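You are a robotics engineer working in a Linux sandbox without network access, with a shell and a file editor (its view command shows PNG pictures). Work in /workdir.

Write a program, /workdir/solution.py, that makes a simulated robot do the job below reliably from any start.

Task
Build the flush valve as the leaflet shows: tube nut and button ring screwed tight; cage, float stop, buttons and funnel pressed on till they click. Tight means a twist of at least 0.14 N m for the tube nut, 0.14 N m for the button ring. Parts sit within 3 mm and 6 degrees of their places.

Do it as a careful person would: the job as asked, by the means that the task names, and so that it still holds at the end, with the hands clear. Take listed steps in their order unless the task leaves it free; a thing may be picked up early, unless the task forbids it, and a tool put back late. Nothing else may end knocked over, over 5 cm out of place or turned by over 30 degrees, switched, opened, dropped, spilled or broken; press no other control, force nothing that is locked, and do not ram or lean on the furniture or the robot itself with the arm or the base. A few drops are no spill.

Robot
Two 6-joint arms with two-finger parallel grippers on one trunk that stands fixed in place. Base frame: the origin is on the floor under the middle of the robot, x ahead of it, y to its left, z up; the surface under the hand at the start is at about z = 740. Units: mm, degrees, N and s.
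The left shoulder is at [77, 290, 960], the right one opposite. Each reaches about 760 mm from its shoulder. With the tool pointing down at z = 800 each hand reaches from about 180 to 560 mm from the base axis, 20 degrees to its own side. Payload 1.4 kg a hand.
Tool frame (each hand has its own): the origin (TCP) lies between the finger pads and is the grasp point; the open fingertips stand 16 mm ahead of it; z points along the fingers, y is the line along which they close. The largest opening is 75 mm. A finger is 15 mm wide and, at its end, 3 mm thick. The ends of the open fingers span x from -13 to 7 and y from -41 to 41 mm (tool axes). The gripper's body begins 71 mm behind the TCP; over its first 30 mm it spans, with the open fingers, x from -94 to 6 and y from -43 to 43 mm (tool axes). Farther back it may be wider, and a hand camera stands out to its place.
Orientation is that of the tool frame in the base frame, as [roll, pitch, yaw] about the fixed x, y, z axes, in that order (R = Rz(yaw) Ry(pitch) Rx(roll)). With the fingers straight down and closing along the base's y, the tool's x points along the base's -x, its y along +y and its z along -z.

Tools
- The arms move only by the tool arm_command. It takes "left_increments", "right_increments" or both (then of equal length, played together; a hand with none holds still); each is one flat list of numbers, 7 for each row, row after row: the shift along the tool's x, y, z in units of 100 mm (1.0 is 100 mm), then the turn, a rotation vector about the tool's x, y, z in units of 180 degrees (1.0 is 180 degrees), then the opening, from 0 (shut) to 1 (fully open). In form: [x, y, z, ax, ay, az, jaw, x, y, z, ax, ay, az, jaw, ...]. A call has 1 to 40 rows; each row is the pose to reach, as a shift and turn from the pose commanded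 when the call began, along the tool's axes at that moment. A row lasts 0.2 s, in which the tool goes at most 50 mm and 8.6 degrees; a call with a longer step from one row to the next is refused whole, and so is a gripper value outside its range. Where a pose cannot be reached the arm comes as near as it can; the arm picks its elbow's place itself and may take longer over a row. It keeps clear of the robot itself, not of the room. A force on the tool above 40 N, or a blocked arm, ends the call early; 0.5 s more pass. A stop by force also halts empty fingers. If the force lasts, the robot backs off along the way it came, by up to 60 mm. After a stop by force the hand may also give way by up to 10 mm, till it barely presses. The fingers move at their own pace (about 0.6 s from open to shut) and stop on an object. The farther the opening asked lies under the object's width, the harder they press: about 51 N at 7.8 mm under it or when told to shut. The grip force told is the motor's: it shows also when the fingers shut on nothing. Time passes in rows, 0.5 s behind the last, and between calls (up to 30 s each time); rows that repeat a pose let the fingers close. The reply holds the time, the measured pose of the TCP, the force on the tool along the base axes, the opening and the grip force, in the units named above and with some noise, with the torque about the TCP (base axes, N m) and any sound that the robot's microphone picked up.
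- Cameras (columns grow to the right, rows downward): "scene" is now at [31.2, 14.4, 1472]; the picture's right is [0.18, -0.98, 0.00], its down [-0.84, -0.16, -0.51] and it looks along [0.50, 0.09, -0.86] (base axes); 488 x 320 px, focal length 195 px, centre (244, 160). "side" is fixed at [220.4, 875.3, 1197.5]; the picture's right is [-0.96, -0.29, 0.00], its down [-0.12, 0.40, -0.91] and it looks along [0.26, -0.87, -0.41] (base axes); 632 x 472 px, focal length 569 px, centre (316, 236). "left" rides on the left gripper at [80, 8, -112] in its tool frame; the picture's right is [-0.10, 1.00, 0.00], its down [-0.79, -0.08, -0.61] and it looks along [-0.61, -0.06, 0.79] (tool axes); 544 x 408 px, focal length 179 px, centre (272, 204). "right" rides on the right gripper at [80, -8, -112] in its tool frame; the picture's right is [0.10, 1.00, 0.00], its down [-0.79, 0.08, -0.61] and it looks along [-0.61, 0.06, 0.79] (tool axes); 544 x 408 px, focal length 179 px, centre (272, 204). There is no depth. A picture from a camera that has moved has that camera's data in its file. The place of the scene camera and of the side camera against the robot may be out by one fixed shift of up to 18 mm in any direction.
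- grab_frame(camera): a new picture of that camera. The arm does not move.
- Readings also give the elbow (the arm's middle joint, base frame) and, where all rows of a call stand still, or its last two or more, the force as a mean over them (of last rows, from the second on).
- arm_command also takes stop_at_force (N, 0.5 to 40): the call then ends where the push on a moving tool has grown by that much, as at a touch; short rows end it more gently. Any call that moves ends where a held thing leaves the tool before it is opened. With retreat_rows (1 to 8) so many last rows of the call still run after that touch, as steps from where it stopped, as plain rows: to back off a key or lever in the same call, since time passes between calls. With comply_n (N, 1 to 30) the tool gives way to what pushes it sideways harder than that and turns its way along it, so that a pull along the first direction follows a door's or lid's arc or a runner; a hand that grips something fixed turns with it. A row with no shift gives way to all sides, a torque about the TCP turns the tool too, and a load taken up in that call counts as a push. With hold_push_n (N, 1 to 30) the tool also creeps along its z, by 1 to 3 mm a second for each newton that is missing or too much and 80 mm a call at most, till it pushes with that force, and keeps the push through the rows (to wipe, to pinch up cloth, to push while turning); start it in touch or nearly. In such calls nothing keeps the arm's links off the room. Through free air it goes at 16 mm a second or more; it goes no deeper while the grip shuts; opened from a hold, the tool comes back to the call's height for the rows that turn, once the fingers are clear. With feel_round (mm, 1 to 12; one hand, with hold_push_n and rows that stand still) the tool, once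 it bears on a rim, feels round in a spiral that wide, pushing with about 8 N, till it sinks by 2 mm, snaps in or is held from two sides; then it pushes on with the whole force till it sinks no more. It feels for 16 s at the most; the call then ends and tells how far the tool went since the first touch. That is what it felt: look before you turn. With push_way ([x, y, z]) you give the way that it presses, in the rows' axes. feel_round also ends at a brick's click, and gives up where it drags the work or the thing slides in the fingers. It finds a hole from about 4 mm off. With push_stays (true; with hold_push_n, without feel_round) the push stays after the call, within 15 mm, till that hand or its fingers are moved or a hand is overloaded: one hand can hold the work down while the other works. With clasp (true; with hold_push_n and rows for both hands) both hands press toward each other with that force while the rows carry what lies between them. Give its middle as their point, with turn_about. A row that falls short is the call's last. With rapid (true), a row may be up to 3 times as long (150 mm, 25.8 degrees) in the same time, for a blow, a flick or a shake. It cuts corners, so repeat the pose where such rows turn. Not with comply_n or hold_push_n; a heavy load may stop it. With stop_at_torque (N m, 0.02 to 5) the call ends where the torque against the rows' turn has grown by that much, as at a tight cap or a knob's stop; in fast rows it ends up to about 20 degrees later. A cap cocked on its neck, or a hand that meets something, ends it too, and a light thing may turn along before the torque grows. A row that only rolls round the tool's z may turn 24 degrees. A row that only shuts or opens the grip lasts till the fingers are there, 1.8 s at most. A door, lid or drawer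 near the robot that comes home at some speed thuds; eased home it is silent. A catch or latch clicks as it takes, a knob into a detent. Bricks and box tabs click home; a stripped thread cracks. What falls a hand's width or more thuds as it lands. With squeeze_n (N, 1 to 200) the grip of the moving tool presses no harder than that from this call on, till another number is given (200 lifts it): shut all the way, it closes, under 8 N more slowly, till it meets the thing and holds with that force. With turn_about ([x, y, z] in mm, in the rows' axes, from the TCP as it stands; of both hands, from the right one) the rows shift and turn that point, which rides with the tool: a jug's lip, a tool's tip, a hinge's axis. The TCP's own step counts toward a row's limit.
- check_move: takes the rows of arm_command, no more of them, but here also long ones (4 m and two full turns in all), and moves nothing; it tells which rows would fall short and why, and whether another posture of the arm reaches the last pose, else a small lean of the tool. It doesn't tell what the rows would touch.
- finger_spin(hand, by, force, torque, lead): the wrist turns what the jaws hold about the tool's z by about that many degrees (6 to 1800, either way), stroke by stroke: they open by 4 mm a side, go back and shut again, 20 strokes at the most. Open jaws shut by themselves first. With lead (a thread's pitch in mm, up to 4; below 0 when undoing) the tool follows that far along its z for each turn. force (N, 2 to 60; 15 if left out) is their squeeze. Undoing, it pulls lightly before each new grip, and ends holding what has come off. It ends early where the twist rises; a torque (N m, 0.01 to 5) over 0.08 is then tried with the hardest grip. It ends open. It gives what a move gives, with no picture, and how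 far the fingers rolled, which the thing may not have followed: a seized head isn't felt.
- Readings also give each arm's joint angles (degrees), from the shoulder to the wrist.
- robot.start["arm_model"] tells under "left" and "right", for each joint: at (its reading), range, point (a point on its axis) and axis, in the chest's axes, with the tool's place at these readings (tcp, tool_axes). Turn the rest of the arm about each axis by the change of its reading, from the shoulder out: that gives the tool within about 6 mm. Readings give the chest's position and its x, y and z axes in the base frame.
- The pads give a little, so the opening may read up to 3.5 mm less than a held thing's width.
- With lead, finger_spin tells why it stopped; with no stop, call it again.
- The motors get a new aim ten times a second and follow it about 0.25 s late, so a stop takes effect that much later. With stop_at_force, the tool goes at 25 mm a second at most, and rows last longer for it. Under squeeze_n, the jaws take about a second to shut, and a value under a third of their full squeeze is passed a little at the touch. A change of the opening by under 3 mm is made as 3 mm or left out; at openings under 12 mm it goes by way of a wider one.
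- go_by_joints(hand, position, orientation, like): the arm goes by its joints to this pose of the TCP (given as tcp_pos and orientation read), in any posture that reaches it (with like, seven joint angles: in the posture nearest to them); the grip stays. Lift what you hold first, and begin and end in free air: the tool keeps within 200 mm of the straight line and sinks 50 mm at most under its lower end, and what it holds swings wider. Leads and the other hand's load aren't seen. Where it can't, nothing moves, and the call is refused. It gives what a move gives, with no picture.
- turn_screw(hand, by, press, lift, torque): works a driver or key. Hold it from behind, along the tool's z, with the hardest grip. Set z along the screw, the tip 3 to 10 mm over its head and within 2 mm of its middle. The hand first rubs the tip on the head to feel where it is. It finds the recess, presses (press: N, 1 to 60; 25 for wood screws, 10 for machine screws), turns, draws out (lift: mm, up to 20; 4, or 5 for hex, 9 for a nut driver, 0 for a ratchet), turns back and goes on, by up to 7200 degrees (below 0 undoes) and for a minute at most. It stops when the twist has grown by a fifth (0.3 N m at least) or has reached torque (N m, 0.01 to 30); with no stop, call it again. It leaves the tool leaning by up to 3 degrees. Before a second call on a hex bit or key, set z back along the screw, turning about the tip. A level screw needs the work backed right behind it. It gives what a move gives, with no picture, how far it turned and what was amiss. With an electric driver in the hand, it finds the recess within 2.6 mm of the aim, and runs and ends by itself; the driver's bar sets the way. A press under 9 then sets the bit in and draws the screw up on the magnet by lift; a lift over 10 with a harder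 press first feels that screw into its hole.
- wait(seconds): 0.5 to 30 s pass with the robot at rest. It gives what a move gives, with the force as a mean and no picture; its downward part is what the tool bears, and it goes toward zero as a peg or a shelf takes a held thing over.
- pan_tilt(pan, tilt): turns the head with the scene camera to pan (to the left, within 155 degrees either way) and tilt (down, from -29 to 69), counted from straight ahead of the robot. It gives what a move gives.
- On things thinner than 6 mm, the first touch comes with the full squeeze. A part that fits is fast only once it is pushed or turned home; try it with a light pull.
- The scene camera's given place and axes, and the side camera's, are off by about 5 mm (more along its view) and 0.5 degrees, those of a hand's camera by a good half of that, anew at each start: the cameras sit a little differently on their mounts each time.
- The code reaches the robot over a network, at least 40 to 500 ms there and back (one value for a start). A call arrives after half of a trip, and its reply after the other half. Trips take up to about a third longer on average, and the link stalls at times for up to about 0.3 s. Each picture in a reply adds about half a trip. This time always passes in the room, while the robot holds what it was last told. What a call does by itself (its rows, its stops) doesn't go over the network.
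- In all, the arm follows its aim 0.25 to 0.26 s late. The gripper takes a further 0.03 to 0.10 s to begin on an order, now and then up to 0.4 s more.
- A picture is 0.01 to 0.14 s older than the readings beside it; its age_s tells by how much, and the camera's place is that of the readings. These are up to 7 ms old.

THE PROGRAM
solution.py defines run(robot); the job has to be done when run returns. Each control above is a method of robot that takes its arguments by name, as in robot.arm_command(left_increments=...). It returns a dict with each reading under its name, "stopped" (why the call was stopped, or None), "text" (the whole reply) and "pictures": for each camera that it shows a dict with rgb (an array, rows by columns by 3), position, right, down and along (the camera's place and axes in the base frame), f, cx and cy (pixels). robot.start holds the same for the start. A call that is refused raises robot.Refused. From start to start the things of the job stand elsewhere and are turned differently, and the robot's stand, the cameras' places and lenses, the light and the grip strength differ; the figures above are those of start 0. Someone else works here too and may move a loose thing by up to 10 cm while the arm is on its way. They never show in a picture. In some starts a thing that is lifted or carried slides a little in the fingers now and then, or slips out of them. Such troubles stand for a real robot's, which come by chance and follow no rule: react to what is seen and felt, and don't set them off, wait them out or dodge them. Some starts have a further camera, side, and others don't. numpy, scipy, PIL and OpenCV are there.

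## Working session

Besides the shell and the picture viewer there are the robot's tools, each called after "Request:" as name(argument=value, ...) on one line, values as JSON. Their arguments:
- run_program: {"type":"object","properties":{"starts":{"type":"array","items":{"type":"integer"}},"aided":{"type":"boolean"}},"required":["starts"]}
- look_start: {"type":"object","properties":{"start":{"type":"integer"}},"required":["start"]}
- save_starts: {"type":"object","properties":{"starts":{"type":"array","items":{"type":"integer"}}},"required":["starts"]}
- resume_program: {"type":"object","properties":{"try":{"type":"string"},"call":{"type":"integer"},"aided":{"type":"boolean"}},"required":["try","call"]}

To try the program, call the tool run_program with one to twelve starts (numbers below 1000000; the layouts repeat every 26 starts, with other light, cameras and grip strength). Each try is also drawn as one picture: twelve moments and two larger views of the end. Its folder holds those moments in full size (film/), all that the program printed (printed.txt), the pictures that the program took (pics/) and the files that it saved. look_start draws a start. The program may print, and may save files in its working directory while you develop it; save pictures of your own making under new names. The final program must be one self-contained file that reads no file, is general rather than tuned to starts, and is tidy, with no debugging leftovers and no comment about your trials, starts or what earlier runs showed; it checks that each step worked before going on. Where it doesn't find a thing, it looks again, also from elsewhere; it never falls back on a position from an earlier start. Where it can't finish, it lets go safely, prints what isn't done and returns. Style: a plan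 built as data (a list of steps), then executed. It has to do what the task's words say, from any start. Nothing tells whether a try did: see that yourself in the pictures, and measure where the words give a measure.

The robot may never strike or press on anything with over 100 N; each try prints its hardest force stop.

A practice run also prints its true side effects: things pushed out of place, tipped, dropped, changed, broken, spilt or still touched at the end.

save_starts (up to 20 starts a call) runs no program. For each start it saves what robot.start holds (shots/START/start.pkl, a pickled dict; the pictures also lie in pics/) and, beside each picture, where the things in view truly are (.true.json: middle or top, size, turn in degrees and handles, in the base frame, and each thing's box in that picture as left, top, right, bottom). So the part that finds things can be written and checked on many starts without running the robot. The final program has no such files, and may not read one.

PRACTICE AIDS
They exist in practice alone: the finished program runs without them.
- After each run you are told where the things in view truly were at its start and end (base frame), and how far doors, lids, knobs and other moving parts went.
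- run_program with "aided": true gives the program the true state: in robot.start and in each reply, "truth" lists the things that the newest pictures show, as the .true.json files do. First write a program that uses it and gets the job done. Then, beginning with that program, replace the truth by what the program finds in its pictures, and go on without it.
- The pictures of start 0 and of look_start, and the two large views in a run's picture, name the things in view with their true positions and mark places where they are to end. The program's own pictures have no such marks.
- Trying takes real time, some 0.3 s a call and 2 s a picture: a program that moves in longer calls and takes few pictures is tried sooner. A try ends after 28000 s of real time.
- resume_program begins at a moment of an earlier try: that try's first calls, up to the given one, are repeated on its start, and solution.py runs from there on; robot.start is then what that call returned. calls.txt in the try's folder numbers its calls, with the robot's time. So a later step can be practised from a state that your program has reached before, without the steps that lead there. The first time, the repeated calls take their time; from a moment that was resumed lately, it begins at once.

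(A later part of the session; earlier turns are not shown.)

```bash
cd /workdir && wc -l src/*.py && cat src/a_geo.py src/b_solid.py
```

```text
   161 src/a_geo.py
   255 src/b_solid.py
   111 src/c_parts.py
   187 src/d_picture.py
   251 src/e_belief.py
   143 src/f_arms.py
   264 src/g_scene.py
   386 src/h_find.py
   248 src/i_skills.py
   361 src/j_build.py
  2367 total
"""Builds the flush valve with two soft arms.

The hand cameras follow the edges of the parts.  One Kalman filter holds the poses of all parts and
the errors of both arms, so every picture also calibrates the arm that took it.  Grips, viewpoints and
paths are chosen by a search against a collision model.  PLAN lists the steps; run() executes them.
Units: mm, degrees (radians inside the filter), N.  Poses are 4 x 4 matrices.
"""
from contextlib import suppress
from copy import copy
from dataclasses import dataclass
from functools import cached_property, lru_cache
from itertools import islice

import cv2
import numpy as np
from scipy.spatial import ConvexHull
from scipy.spatial.transform import Rotation

cv2.setNumThreads(1)
rad, deg, norm = np.radians, np.degrees, np.linalg.norm
TABLE = 739.8
SIDE = {'left': 1, 'right': -1}
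OTHER = {'left': 'right', 'right': 'left'}


# ---------------------------------------------------------------- poses

def shift(x=0.0, y=0.0, z=0.0):
    x, y, z = np.broadcast_arrays(x, y, z)
    T = np.tile(np.eye(4), x.shape + (1, 1))
    T[..., 0, 3], T[..., 1, 3], T[..., 2, 3] = x, y, z
    return T


def turn(axis, angle):
    angle = rad(np.asarray(angle, float))
    i, j = {'x': (1, 2), 'y': (2, 0), 'z': (0, 1)}[axis]
    T = np.tile(np.eye(4), angle.shape + (1, 1))
    T[..., i, i] = T[..., j, j] = np.cos(angle)
    T[..., j, i], T[..., i, j] = np.sin(angle), -np.sin(angle)
    return T


def pose(R, p):
    T = np.eye(4)
    T[:3, :3], T[:3, 3] = R, p
    return T


def inv(T):
    out = np.array(T)
    out[..., :3, :3] = np.swapaxes(T[..., :3, :3], -1, -2)
    out[..., :3, 3:] = -out[..., :3, :3] @ T[..., :3, 3:]
    return out


def carry(T, points):
    """The points, given in the frame T, in the outer frame."""
    points = np.asarray(points, float)
    origin = T[..., :3, 3] if points.ndim == 1 or T.ndim == 2 else T[..., None, :3, 3]
    return points @ np.swapaxes(T[..., :3, :3], -1, -2) + origin


def exp(x):
    return pose(Rotation.from_rotvec(x[3:]).as_matrix(), x[:3])


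def log(T):
    return np.r_[T[:3, 3], Rotation.from_matrix(T[:3, :3]).as_rotvec()]


def adjoint(T):
    A = np.zeros((6, 6))
    A[:3, :3] = A[3:, 3:] = T[:3, :3]
    A[:3, 3:] = np.cross(T[:3, 3], T[:3, :3].T).T
    return A


def unit(v):
    return v / np.maximum(norm(v, axis=-1, keepdims=True), 1e-12)


def wrap(angle):
    return (angle + 180) % 360 - 180


def bearing(v):
    return deg(np.arctan2(v[..., 1], v[..., 0]))


def tilt(T):
    return deg(np.arccos(np.clip(T[..., 2, 2], -1, 1)))


def down(heading, lean):
    """Fingers down, the camera behind them as seen along the heading; a positive lean points them ahead."""
    return turn('z', heading) @ turn('y', 180 - np.asarray(lean, float))


def lifted(T, mm):
    """The tool moved upward, square to the line along which its fingers close."""
    up = unit([0, 0, 1] - T[..., 2:3, 1] * T[..., :3, 1])
    return shift(*np.moveaxis(mm * up, -1, 0)) @ T


def between(A, B, fractions):
    x = log(inv(A) @ B)
    return np.array([A @ exp(x * f) for f in fractions])


# ---------------------------------------------------------------- arms

JOINT_MIN = np.array([-148, -88, 22, -88, 2, -118.0])
JOINT_MAX = np.array([173, 118, 175, 88, 178, 118.0])
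UPPER_ARM, FOREARM, FOREARM_BEND = 264.0, np.hypot(245, 60), deg(np.arctan2(60, 245))
WRIST_TO_TOOL = np.array([44, 0, 166.3])


def shoulder(hand):
    return np.array([60, 300.0 * SIDE[hand], 960])


def links(hand, q):
    """The frames after each of the six joints; the last is the tool's."""
    s, q = SIDE[hand], np.moveaxis(np.asarray(q, float), -1, 0)
    a = shift(*shoulder(hand)) @ turn('z', -s * q[0])
    b = a @ shift(20) @ turn('y', q[1])
    c = b @ shift(z=UPPER_ARM) @ turn('y', q[2] - 90)
    d = c @ shift(245, 0, 60) @ turn('y', q[3] - 90)
    e = d @ shift(z=-74) @ turn('x', s * (q[4] - 90))
    return a, b, c, d, e, e @ down(s * q[5], 0) @ shift(*WRIST_TO_TOOL)


def joint_screws(hand, q):
    """Where the joints lie and the axes about which they turn."""
    s, frames = SIDE[hand], links(hand, q)
    a, b, c, d, e, _ = frames
    axes = [-s * a[..., :3, 2], b[..., :3, 1], c[..., :3, 1], d[..., :3, 1], s * e[..., :3, 0], s * e[..., :3, 2]]
    return np.stack([f[..., :3, 3] for f in (a, b, c, d, e, e)], -2), np.stack(axes, -2), frames[-1]


def joints_for(hand, T):
    """The joint angles that put the tool at T; the elbow is straight where T is out of reach."""
    s = SIDE[hand]
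    wrist = T[..., :3, 3] - T[..., :3, :3] @ WRIST_TO_TOOL - shoulder(hand)
    swing = bearing(wrist)
    M = turn('z', -swing) @ T @ turn('y', 180)
    pitch = np.arctan2(M[..., 0, 2], M[..., 2, 2])
    r = np.hypot(wrist[..., 0], wrist[..., 1]) - 20 + 74 * np.sin(pitch)
    z = wrist[..., 2] + 74 * np.cos(pitch)
    d = np.hypot(r, z)
    rise = np.arccos(np.clip((UPPER_ARM ** 2 + d * d - FOREARM ** 2) / (2 * UPPER_ARM * d), -1, 1))
    fold = np.arccos(np.clip((UPPER_ARM ** 2 + FOREARM ** 2 - d * d) / (2 * UPPER_ARM * FOREARM), -1, 1))
    q2, q3 = deg(np.arctan2(r, z) - rise), 180 - deg(fold) + FOREARM_BEND
    return np.stack([-s * swing, q2, q3, wrap(deg(pitch) + 180 - q2 - q3),
                     90 - s * deg(np.arcsin(np.clip(M[..., 1, 2], -1, 1))),
                     s * deg(np.arctan2(M[..., 1, 0], M[..., 1, 1]))], -1)


def joint_margin(q):
    return np.minimum(q - JOINT_MIN, JOINT_MAX - q).min(-1)


# ---------------------------------------------------------------- solids

class Block:
    """A convex body, given by its corners."""

    def __init__(self, corners):
        self.hull = ConvexHull(np.array(corners, float))
        planes = self.hull.equations
        self.planes = planes[np.unique(planes.round(4), axis=0, return_index=True)[1]]
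        self.corners = self.hull.points[self.hull.vertices]

    def distance(self, P):
        return (P @ self.planes[:, :3].T + self.planes[:, 3]).max(-1)

    def hides(self, P, D):
        a, b = P @ self.planes[:, :3].T + self.planes[:, 3], D @ self.planes[:, :3].T
        t = -a / np.where(abs(b) < 1e-9, 1e-9, b)
        return np.where(b <= -1e-9, t, 0).max(1).clip(0) < np.where(b > -1e-9, t, 1).min(1).clip(None, 1)

    def creases(self):
        """Rows of point, tangent, the normals of both faces, length and whether the crease stands out."""
        hull, rows = self.hull, []
        for i, (face, neighbours) in enumerate(zip(hull.simplices, hull.neighbors)):
            for k, j in enumerate(neighbours):
                m, n = hull.equations[i, :3], hull.equations[j, :3]
                if i < j and m @ n < 0.999:
                    a, b = hull.points[np.delete(face, k)]
                    count = int(np.clip(norm(b - a) / 2.5, 2, 30))
                    rows += [np.r_[a + (b - a) * (t + 0.5) / count, unit(b - a), m, n, norm(b - a) / count, 1]
                             for t in range(count)]
        return np.array(rows)

    def skin(self, step):
        points = []
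        for a, b, c in self.hull.points[self.hull.simplices]:
            n = int(max(norm(a - b), norm(b - c), norm(c - a)) / step * 2) + 1
            u, v = np.mgrid[:n + 1, :n + 1].reshape(2, -1, 1) / n
            points.append((a + u * (b - a) + v * (c - a))[(u + v)[:, 0] < 1.001])
        return np.vstack([self.corners, self.creases()[:, :3]] + points)


class Lathe:
    """A turned body about an upright axis through (x, y); its profile of (radius, height) runs anticlockwise."""

    def __init__(self, profile, x=0.0, y=0.0):
        self.at, self.profile = np.array([x, y, 0.0]), np.array(profile, float)
        self.side = np.roll(self.profile, -1, 0) - self.profile
        self.normal = unit(self.side[:, ::-1] * [1, -1])
        (r, z), (dr, dz) = self.profile.T, self.side.T
        self.cones = np.c_[r, z, dr, np.where(abs(dz) > 1e-3, dz, 1e-3)][(r > 0) | (r + dr > 0)]
        self.bands = np.c_[np.maximum(r, r + dr), z, z + dz][dz > 0]
        self.corners = np.array([self.at + [a * r.max(), b * r.max(), c]
                                 for a in (-1, 1) for b in (-1, 1) for c in (z.min(), z.max())])

    def distance(self, P):
        r, z = np.hypot(P[..., 0] - self.at[0], P[..., 1] - self.at[1]), P[..., 2]
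        bore, nearest = self.profile[:, 0].min() or -99, np.inf
        for radius, low, high in self.bands:
            a, b = np.maximum(r - radius, bore - r), np.maximum(z - high, low - z)
            nearest = np.minimum(nearest, np.hypot(a.clip(0), b.clip(0)) + np.maximum(a, b).clip(None, 0))
        return nearest

    def hides(self, P, D):
        r, z, dr, dz = self.cones.T
        (x, y, h), (u, v, w) = (P - self.at).T[..., None], D.T[..., None]
        r0, r1 = r + dr / dz * (h - z), dr / dz * w
        a, b = u * u + v * v - r1 * r1 + 1e-12, x * u + y * v - r0 * r1
        square = b * b - a * (x * x + y * y - r0 * r0)
        root, hit = np.sqrt(square.clip(0)), False
        for t in ((-b - root) / a, (-b + root) / a):
            along = (h - z + t * w) / dz
            hit = hit | (square > 0) & (t > 0) & (t < 1) & (along >= 0) & (along <= 1)
        return hit.any(1)

    def circle(self, r, z, count):
        a = (np.arange(count) + 0.5) * 2 * np.pi / count
        out = np.c_[np.cos(a), np.sin(a), 0 * a]
        return self.at + r * out + [0, 0, z], out

    def creases(self):
        rows = []
        for i, (r, z) in enumerate(self.profile):
            if r > 0:
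                count = int(np.clip(2.5 * r, 20, 64))
                P, out = self.circle(r, z, count)
                m, n = (out * k[0] + [0, 0, k[1]] for k in self.normal[[i - 1, i]])
                convex = self.side[i - 1] @ self.normal[i] >= 0
                rows.append(np.c_[P, np.cross([0, 0, 1], out), m, n,
                                  np.tile([2 * np.pi * r / count, convex], (count, 1))])
        return np.vstack(rows)

    def flanks(self):
        """Rows of axis x, y, radius, height, normal, hand and length for the two lines of the outline."""
        rows = []
        for start, side, normal in zip(self.profile, self.side, self.normal):
            if normal[0] > 0.5 and side[1] > 2:
                count = int(np.clip(side[1] / 2, 2, 24))
                rows += [np.r_[self.at[:2], start + side * (t + 0.5) / count, normal, sign, norm(side) / count]
                         for t in range(count) for sign in (-1, 1)]
        return np.reshape(rows, (-1, 8))

    def skin(self, step):
        return np.vstack([self.circle(*(start + side * t), int(7 * start[0] / step) + 6)[0]
                          for start, side in zip(self.profile, self.side)
                          for t in np.linspace(0, 1, int(norm(side) / step) + 1, endpoint=False)])


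class Solid:
    """Blocks and lathes that move as one, for seeing and for keeping clear."""

    def __init__(self, *pieces):
        self.pieces = pieces
        self.corners = np.vstack([p.corners for p in pieces])
        self.middle = (self.corners.min(0) + self.corners.max(0)) / 2
        self.radius = norm(self.corners - self.middle, axis=1).max()

    @cached_property
    def creases(self):
        return np.vstack([p.creases() for p in self.pieces])

    @cached_property
    def flanks(self):
        return np.vstack([np.zeros((0, 8))] + [p.flanks() for p in self.pieces if isinstance(p, Lathe)])

    @cached_property
    def skin(self):
        """Points on the surface, about 7 mm apart."""
        P = np.vstack([p.skin(7.0) for p in self.pieces])
        P = P[self.distance(P) > -1.5]
        return P[np.sort(np.unique((P / 6).round(), axis=0, return_index=True)[1])]

    @cached_property
    def extremes(self):
        P = np.vstack([p.corners if isinstance(p, Block) else p.creases()[:, :3] for p in self.pieces])
        return P[ConvexHull(P).vertices]

    @cached_property
    def clusters(self):
        """The skin in equal groups, with a ball round each."""
        groups = [np.vstack([self.skin] + [p.corners for p in self.pieces if isinstance(p, Block)])]
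        while len(groups[0]) > 30:
            ordered = [g[g[:, np.ptp(g, axis=0).argmax()].argsort()] for g in groups]
            groups = [half for g in ordered for half in (g[:(len(g) + 1) // 2], g[len(g) // 2:])]
        groups = np.array(groups)
        centres = (groups.min(1) + groups.max(1)) / 2
        return groups, centres, norm(groups - centres[:, None], axis=2).max(1)

    def distance(self, P):
        return np.min([p.distance(P) for p in self.pieces], axis=0)

    def hides(self, P, eye):
        D = eye - P
        t = np.clip(((self.middle - P) * D).sum(1) / (D * D).sum(1), 0, 1)
        hidden = norm(P + t[:, None] * D - self.middle, axis=1) < self.radius
        if hidden.any():
            P, D = P[hidden], D[hidden]
            hidden[hidden] = np.any([p.hides(P, D) for p in self.pieces], axis=0)
        return hidden

    def edges(self, eye):
        """Points, tangents, outward directions, lengths and outline flags of the edges that face the eye."""
        E = self.creases
        view = unit(eye - E[:, :3])
        facing = np.sort([(E[:, 6:9] * view).sum(1), (E[:, 9:12] * view).sum(1)], axis=0)
        x, y, r, z, nr, nz, sign, length = self.flanks.T
        k = (r - nz / nr * (eye[2] - z)) / np.hypot(eye[0] - x, eye[1] - y).clip(1e-6)
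        a = np.arctan2(eye[1] - y, eye[0] - x) + sign * np.arccos(k.clip(-1, 1))
        c, s = np.cos(a), np.sin(a)
        keep = np.r_[np.where(E[:, 13] > 0, facing[1], facing[0]) > 0.02, abs(k) < 0.98]
        return [column[keep] for column in (
            np.r_[E[:, :3], np.c_[x + r * c, y + r * s, z]],
            np.r_[E[:, 3:6], np.c_[-nz * c, -nz * s, nr]],
            np.r_[unit(E[:, 6:9] + E[:, 9:12]), np.c_[nr * c, nr * s, nz]],
            np.r_[E[:, 12], length],
            np.r_[facing[0] <= 0.02, np.ones(len(k), bool)])]


def box(x, y, z):
    return Block([(a, b, c) for a in x for b in y for c in z])


def sleeve(radius, bore, low, high, x=0.0):
    return Lathe([(bore, low), (radius, low), (radius, high), (bore, high)], x)


# ---------------------------------------------------------------- the robot's shape

FINGER = (((7.3, 16, 2.4), (-2, 16, 2.4), (-13, 6, 4.3), (-30, -12.8, 7.8), (7, -12.8, 7.8)),
          ((7, -12.8, 7.8), (-30, -12.8, 7.8), (-66, -47, 22), (7, -47, 22)))


class Fingers:
    """The outline of both fingers as the hand's own camera sees it; it tells how the camera sits on its mount."""
    LINE = np.array([(-43.95, 1.98, -30), (-15.04, 0.07, 2.39), (-0.78, 0.08, 16), (7.42, 1.77, 16), (6.56, 7.8, -12.79),
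                     (7.05, 15.79, -33)])

    def __init__(self, opening):
        rows = [np.r_[a + (b - a) * (k + 0.5) / count + [0, opening / 2, 0], unit(b - a), outward, norm(b - a) / count]
                for a, b, count, outward in zip(self.LINE, self.LINE[1:], (14, 5, 2, 8, 12),
                                                ((0, -1, 0), (0, -1, 0), (1, 0, 1), (0, 1, 0), (0, 1, 0)))
                for k in range(count)]
        self.rows = np.vstack([rows, rows * np.r_[np.tile([1, -1, 1], 3), 1]])

    def edges(self, eye):
        return self.rows[:, :3], self.rows[:, 3:6], self.rows[:, 6:9], self.rows[:, 9], self.rows[:, 9] > 0

    def hides(self, P, eye):
        return np.zeros(len(P), bool)


def finger_blocks(opening, corners):
    return [Block([(x, s * (opening / 2 + y), z) for x, z, thick in corners for y in (0, thick)]) for s in (-1, 1)]


@lru_cache(maxsize=None)
def gripper(hand, opening):
    """The fingertips, the rest of the gripper, and the camera on its stalk."""
    y, half = 8 * SIDE[hand], opening / 2 + 23
    return (Solid(*finger_blocks(opening, FINGER[0])),
            Solid(*finger_blocks(opening, FINGER[1]), box((-92, 8), (-half, half), (-60, -45)),
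                  box((-94, 8), (-46, 46), (-86, -58)), sleeve(30, 0, -190, -86, -44),
                  box((-140, -44), (-30, 30), (-205, -135))),
            Solid(box((-20, 75), (-10, 10), (-128, -112)), box((70, 99), (y - 13, y + 13), (-135, -105))))


MITTEN = Solid(Block([(x, s * (37.5 + thick), z) for x, z, thick in FINGER[0] + FINGER[1] for s in (-1, 1)]))
ARM_LINKS = ((1, Solid(box((-42, 42), (-42, 42), (-40, 305)))),
             (2, Solid(Block([(x, y, z + h) for x, z in ((0, 60), (275, 60)) for y in (-38, 38) for h in (-38, 36)]))),
             (3, Solid(box((-34, 34), (-38, 38), (-75, 32)))))
TRUNK = Solid(box((-300, 165), (-390, 390), (700, 895)), box((-80, 40), (-50, 50), (895, 1500)),
              *(box((5, 115), (y - 55, y + 55), (895, 1000)) for y in (-300, 300)))
FAR, ARM_MARGIN = 30.0, 18.0


def clearance(solid, poses, obstacles, margin=0):
    """For each pose, the gap between the solid and the obstacles (pairs of solid and pose) less a margin, up to FAR."""
    groups, centres, radii = solid.clusters
    gaps, centres = np.full(len(poses), FAR + margin), carry(poses, centres)
    for obstacle, T in obstacles:
        k, g = np.nonzero(norm(centres - carry(T, obstacle.middle), axis=2) - radii < obstacle.radius + FAR + margin)
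        if len(k):
            near = obstacle.distance(carry(inv(T), centres[k, g])) - radii[g] < gaps[k]
            k, g, M = k[near], g[near], inv(T) @ poses
            for i in range(0, len(k), 2000):
                a, b = k[i:i + 2000], g[i:i + 2000]
                np.minimum.at(gaps, a, obstacle.distance(carry(M[a], groups[b])).min(1))
    return gaps - margin


def headroom(solid, poses):
    """How far the solid's lowest point is above the table."""
    lowest = poses[..., 2, 3] + (poses[..., 2, :3] @ solid.extremes.T).min(-1)
    return lowest - TABLE
```

```bash
cd /workdir && cat src/c_parts.py
```

```text
# ---------------------------------------------------------------- the parts

SOCKET_X, ROD_X, BLUE_X, GREEN_X = 64.0, -50.0, -9.8, 12.1


def peg(radius, low, high, bevel, x=0.0):
    return Lathe([(0, low), (radius, low), (radius, high - bevel), (radius - bevel, high), (0, high)], x)


def knob(radius, height, bore):
    return Lathe([(0, 10), (bore, 10), (bore, 0.8), (bore + 0.8, 0), (radius, 0), (radius, height - 1.5),
                  (radius - 1.5, height), (0, height)])


SHAPES = {
    'foot': Solid(sleeve(36, 0, 0, 16), Lathe([(29.4, 16), (33, 16), (33, 24), (30.6, 24), (29.4, 22.8)]),
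                  peg(5, 16, 72, 1.1), peg(8, 15.5, 50, 0.3, ROD_X), peg(4, 50, 100, 1, ROD_X),
                  Lathe([(13.2, 15.8), (16.5, 15.8), (16.5, 34), (14.1, 34), (13.2, 33)], SOCKET_X),
                  box((-65.7, -32), (-14.6, 14.6), (0.3, 15.3)), box((30, 82.9), (-18.7, 18.7), (0.3, 15.6))),
    'tube': Solid(sleeve(13, 9.2, 0, 134)),
    'nut': Solid(Lathe([(16.8, 0), (20.9, 0), (20.9, 15), (13.3, 15), (13.3, 10), (16.8, 10)])),
    'seal': Solid(Lathe([(5.3, 0), (23.9, 0), (23.9, 3.8), (9.5, 3.8), (9.5, 13.8), (5.3, 13.8)])),
    'piston': Solid(Lathe([(5.4, 0), (22, 0), (22, 3.9), (11, 3.9), (11, 66.5), (9.5, 68), (0, 68), (0, 60), (5.4, 60)])),
    'ring float': Solid(sleeve(21.9, 11.6, 0, 30)),
    'cage': Solid(sleeve(28.9, 26.5, 0, 9.7), sleeve(28.9, 26.5, 29.7, 99.8)),
    'side float': Solid(sleeve(14.8, 4.4, 0, 28)),
    'float stop': Solid(knob(7.9, 17.1, 4.2)),
    'cover': Solid(Lathe([(0, 0), (24.3, 0), (25.2, 1), (25.2, 7.8), (28.9, 7.8), (28.9, 13.7), (21.9, 13.7), (21.9, 21.8),
                          (0, 21.8)]),
                   sleeve(18, 14.4, 7.9, 13.7, SOCKET_X), box((27, 48), (-7, 7), (8, 13.6)),
                   peg(3.45, 21.8, 30.8, 0.7, BLUE_X), peg(2.45, 21.8, 30.8, 0.7, GREEN_X)),
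    'button ring': Solid(sleeve(27.9, 22.6, 0, 15)),
    'large button': Solid(knob(10.4, 19, 3.7)),
    'small button': Solid(knob(7.4, 19, 2.7)),
    'funnel': Solid(Lathe([(13.3, 0), (16.4, 0), (16.4, 14.8), (20.9, 26), (17.7, 26), (13.3, 14.8)])),
}
COLOUR = {'foot': 'grey', 'tube': 'white', 'nut': 'black', 'seal': 'red', 'piston': 'blue', 'ring float': 'yellow',
          'cage': 'white', 'side float': 'green', 'float stop': 'orange', 'cover': 'grey', 'button ring': 'chrome',
          'large button': 'chrome', 'small button': 'chrome', 'funnel': 'blue'}
KEYED = ('foot', 'cover')         # all other parts are round
KNOBS = ('float stop', 'large button', 'small button')
REVERSIBLE = ('tube', 'ring float', 'side float', 'button ring', *KNOBS)      # in outline, both ends look the same

# Where a part is gripped: height on its axis, width there, how far along the fingers the pads meet it,
# and False if that grip serves only to move it over the table.
GRIPS = {'foot': [(50, 10, 4)], 'tube': [(108, 26, 7)], 'nut': [(9.5, 41.8, 9)], 'seal': [(10, 19, 11.5)],
         'piston': [(50, 22, 7)], 'ring float': [(19, 43.8, 7)], 'cage': [(82, 57.8, 4), (45, 57.8, 10, False)],
         'side float': [(17, 29.6, 7)], 'float stop': [(10, 15.8, 10), (9, 15.8, 13)],
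         'cover': [(18.5, 43.8, 12.5), (10.5, 57.8, 9, False)], 'button ring': [(9.5, 55.8, 10)],
         'large button': [(13, 20.8, 11.5)], 'small button': [(12.5, 14.8, 13)], 'funnel': [(25, 41.8, 7)]}
SQUEEZE = {'seal': 2.5}
LEANS, HEADINGS = np.arange(-180, 180, 5.0), np.arange(-180, 180, 15.0)
PAD_X = 1.5


@dataclass(frozen=True)
class Grasp:
    lean: float
    height: float
    width: float
    depth: float
    mounts: bool = True
    x: float = 0.0

    def tool(self, heading):
        """The tool's pose in the part's frame; leaning fingers sit higher, so that their corners reach no lower."""
        tips = np.array([(x - PAD_X, z - self.depth) for x, z, _ in FINGER[0][:3]])
        dip = (tips @ [np.sin(rad(self.lean)), np.cos(rad(self.lean))]).max() - tips[0, 1]
        raised = self.height + max(dip, 0) * (abs(self.lean) < 55)
        return shift(self.x, 0, raised) @ down(heading, self.lean) @ shift(-PAD_X, 0, -self.depth)

    @property
    def pads(self):
        """Where in the tool's frame the pads meet the part."""
        return shift(PAD_X, 0, self.depth)

    def opening(self, spare):
        return min(round(self.width + 2 * spare), 75)


@lru_cache(maxsize=None)
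def grasps(name):
    """The grasps of a part, and for each of them and each heading whether the open hand is clear of the part."""
    every, clear = [], []
    for grip in GRIPS[name]:
        here = [Grasp(lean, *grip) for lean in LEANS]
        poses = np.array([g.tool(HEADINGS if name in KEYED else HEADINGS[:1]) for g in here])
        tips, *rest = (clearance(solid, poses.reshape(-1, 4, 4), [(SHAPES[name], np.eye(4))]).reshape(len(here), -1)
                       for solid in gripper('left', here[0].opening(4)))
        every += here
        clear += list(np.broadcast_to((tips > 0.3) & (np.min(rest, axis=0) > 3), (len(here), len(HEADINGS))))
    return every, np.array(clear)


@lru_cache(maxsize=None)
def rests(name):
    """The poses in which a part can rest on the table with its middle over the origin; upright comes first."""
    solid, found = SHAPES[name], [np.eye(4)]
    if name not in KEYED:
        r, z = np.vstack([piece.profile for piece in solid.pieces]).T
        hull = ConvexHull(np.c_[np.r_[r, -r], np.r_[z, z]])
        for (a, b), (nr, nz, _) in zip(hull.points[hull.simplices], hull.equations):
            if nr > -0.01 and nz > -0.99 and norm(b - a) > 11:
                found.append(turn('y', 180 - deg(np.arctan2(nr, nz))))
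    return [shift(*-carry(R, solid.middle)[:2], TABLE - carry(R, solid.extremes)[:, 2].min()) @ R for R in found]


def lying(T):
    return 20 < tilt(T) < 160
```

```bash
cd /workdir && cat src/f_arms.py
```

```text
# ---------------------------------------------------------------- moving the arms

COMPLIANCE = np.array([0.8, 0.82, 0.82, 2.9, 6.3, 6.3])      # degrees per N m
FRICTION = np.array([0.12, 0.25, 0.15, 0.2, 0.25, 0.18])      # degrees by which a joint trails its command
FULL_OPENING = 75.0


class Trouble(Exception):
    """A step went wrong in a way that another attempt may mend."""


class NoWay(Trouble):
    """No free path leads to where a hand should go."""


def ease(path, mm, degrees):
    """Where along a dense list of poses the rows fall (as fractional indices), starting and ending at half pace."""
    step = inv(path[:-1]) @ path[1:]
    angle = deg(np.arccos(((np.trace(step, axis1=1, axis2=2) - 2) / 2).clip(-1, 1)))
    length = np.r_[0, np.maximum(norm(step[:, :3, 3], axis=1) / mm, angle / degrees).cumsum()]
    pace = np.r_[0.5, np.ones(max(int(np.ceil(length[-1] - 1)), 0)), 0.5] if length[-1] > 0.5 else np.ones(1)
    return np.interp(pace.cumsum() / pace.sum() * length[-1], length, np.arange(len(path)))


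class Arms:
    """Sends rows, keeps track of the commanded poses and hands the readings to the belief."""

    def __init__(self, robot, belief):
        self.robot, self.belief, self.reply = robot, belief, robot.start
        self.aim = {hand: self.read_pose(hand) for hand in SIDE}
        self.jaw = {hand: min(self.opening(hand), FULL_OPENING) for hand in SIDE}
        self.sense = {hand: np.zeros(6) for hand in SIDE}      # the way that each joint has last turned
        self.bias = {hand: np.zeros(6) for hand in SIDE}       # command less reading, apart from friction and load
        self.loaded = dict.fromkeys(SIDE, False)
        self.heard = ''
        self.take(robot.start)

    def read_pose(self, hand):
        R = Rotation.from_euler('xyz', self.reply[hand + '_orientation'], degrees=True)
        return pose(R.as_matrix(), self.reply[hand + '_tcp_pos'])

    def joints(self, hand):
        return self.belief.joints[hand]

    def opening(self, hand):
        return self.reply[hand + '_opening']

    def load(self, hand):
        """Force and torque on the tool."""
        force = self.reply.get(hand + '_mean force') or self.reply[hand + '_contact_force']
        return np.r_[force, self.reply[hand + '_ft_torque']]

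    def take(self, reply):
        self.reply = reply
        self.heard += ''.join(line for line in reply['text'].splitlines() if line.startswith('heard'))
        for hand in SIDE:
            self.belief.read(hand, joints_for(hand, self.read_pose(hand)))

    def send(self, hand, joints, hold=1, **options):
        """Commands a list of joint angles, row by row; tells whether the arm was let run to the end."""
        poses = [self.aim[hand]]
        for T in links(hand, np.clip(joints, JOINT_MIN - 3, JOINT_MAX + 0.5))[-1]:
            x = log(inv(poses[-1]) @ T)
            count = int(max(norm(x[:3]) / 48, deg(norm(x[3:])) / 8.3)) + 1
            poses += list(between(poses[-1], T, np.arange(1, count + 1) / count))
        return self.play(hand, poses[1:] + poses[-1:] * hold, **options)

    def play(self, hand, poses, may_stop=False, **options):
        for first in range(0, len(poses), 40):
            rows = [np.r_[log(inv(self.aim[hand]) @ T) / np.repeat([100, np.pi], 3), self.jaw[hand] / FULL_OPENING]
                    for T in poses[first:first + 40]]
            self.take(self.robot.arm_command(**{hand + '_increments': np.ravel(rows).tolist()}, **options))
            self.aim[hand] = poses[first + len(rows) - 1]
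            if self.reply['stopped'] or 'as far as the arm can' in self.reply['text']:
                self.aim[hand], self.bias[hand], self.loaded[hand] = self.read_pose(hand), np.zeros(6), False
                self.sense[hand] = np.zeros(6)
                if self.reply['stopped'] and not may_stop:
                    raise Trouble(self.reply['stopped'])
                return False
        return True

    def commanded(self, hand):
        return joints_for(hand, self.aim[hand])

    def lead(self, hand, q):
        """The commands that take the joints through the readings q against their friction."""
        sense, now, rows = self.sense[hand], self.joints(hand), []
        if not self.loaded[hand]:
            self.bias[hand] = (self.commanded(hand) - now - FRICTION * sense).clip(-5, 5)
        for goal in q:
            sense, now = sense + (np.sign(goal - now) - sense) * (1 - np.exp(-abs(goal - now) / 0.2)), goal
            rows.append(goal + self.bias[hand] + FRICTION * sense)
        self.sense[hand] = sense
        return np.array(rows)

    def sweep(self, hand, stations):
        """Moves by the joints through free air."""
        self.sense[hand] = np.tanh(stations[-1] - ([self.joints(hand)] + stations)[-2])
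        stations = [self.commanded(hand), *stations[:-1], stations[-1] + FRICTION * self.sense[hand]]
        rows = [a + (b - a) * at / 40 for a, b in zip(stations, stations[1:])
                for at in ease(links(hand, np.linspace(a, b, 41))[-1], 42, 7.5)]
        self.loaded[hand] = False
        if not self.send(hand, rows):
            raise NoWay('the %s hand falls short on its way' % hand)

    def yielding(self, hand, q, point, force):
        """How far the joints give when the hand exerts a force at a point of the tool."""
        points, axes, T = joint_screws(hand, q)
        return COMPLIANCE * (np.cross(axes, carry(T, point)[..., None, :] - points) @ force) / 1000

    def follow(self, hand, path, mm=12.0, degrees=7.0, hold=1, touch=False, **options):
        """Takes the true tool along a dense list of poses.

        touch tells that the move may end against something, so that the next one begins by taking the load off.
        """
        at, q = ease(path, mm, degrees), self.belief.reach(hand, path)
        rows = self.lead(hand, np.stack([np.interp(at, np.arange(len(path)), column) for column in q.T], 1))
        self.loaded[hand] = touch
        return self.send(hand, rows, hold, **options)

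    def line(self, hand, T, **options):
        """Takes the true tool straight to T."""
        return self.follow(hand, between(self.belief[hand], T, np.linspace(0, 1, 9)), **options)

    def bear(self, hand, q, point, forces, hold=2, **options):
        """Pushes down at a point of the tool with these forces in turn; at the commands q the hand would just touch."""
        self.loaded[hand] = True
        rows = q + np.reshape(forces, (-1, 1)) * self.yielding(hand, q, point, [0, 0, -1])
        return self.send(hand, rows, hold, **options)

    def grip(self, hand, opening, squeeze=200):
        self.jaw[hand] = float(np.clip(opening, 0, FULL_OPENING))
        self.play(hand, [self.aim[hand]], squeeze_n=squeeze)

    def steady_load(self, hand, count):
        """The mean of so many readings of force and torque."""
        loads = [self.load(hand)]
        for _ in range(count - 1):
            self.take(self.robot.wait(seconds=0.5))
            loads.append(self.load(hand))
        return np.mean(loads, axis=0)
```

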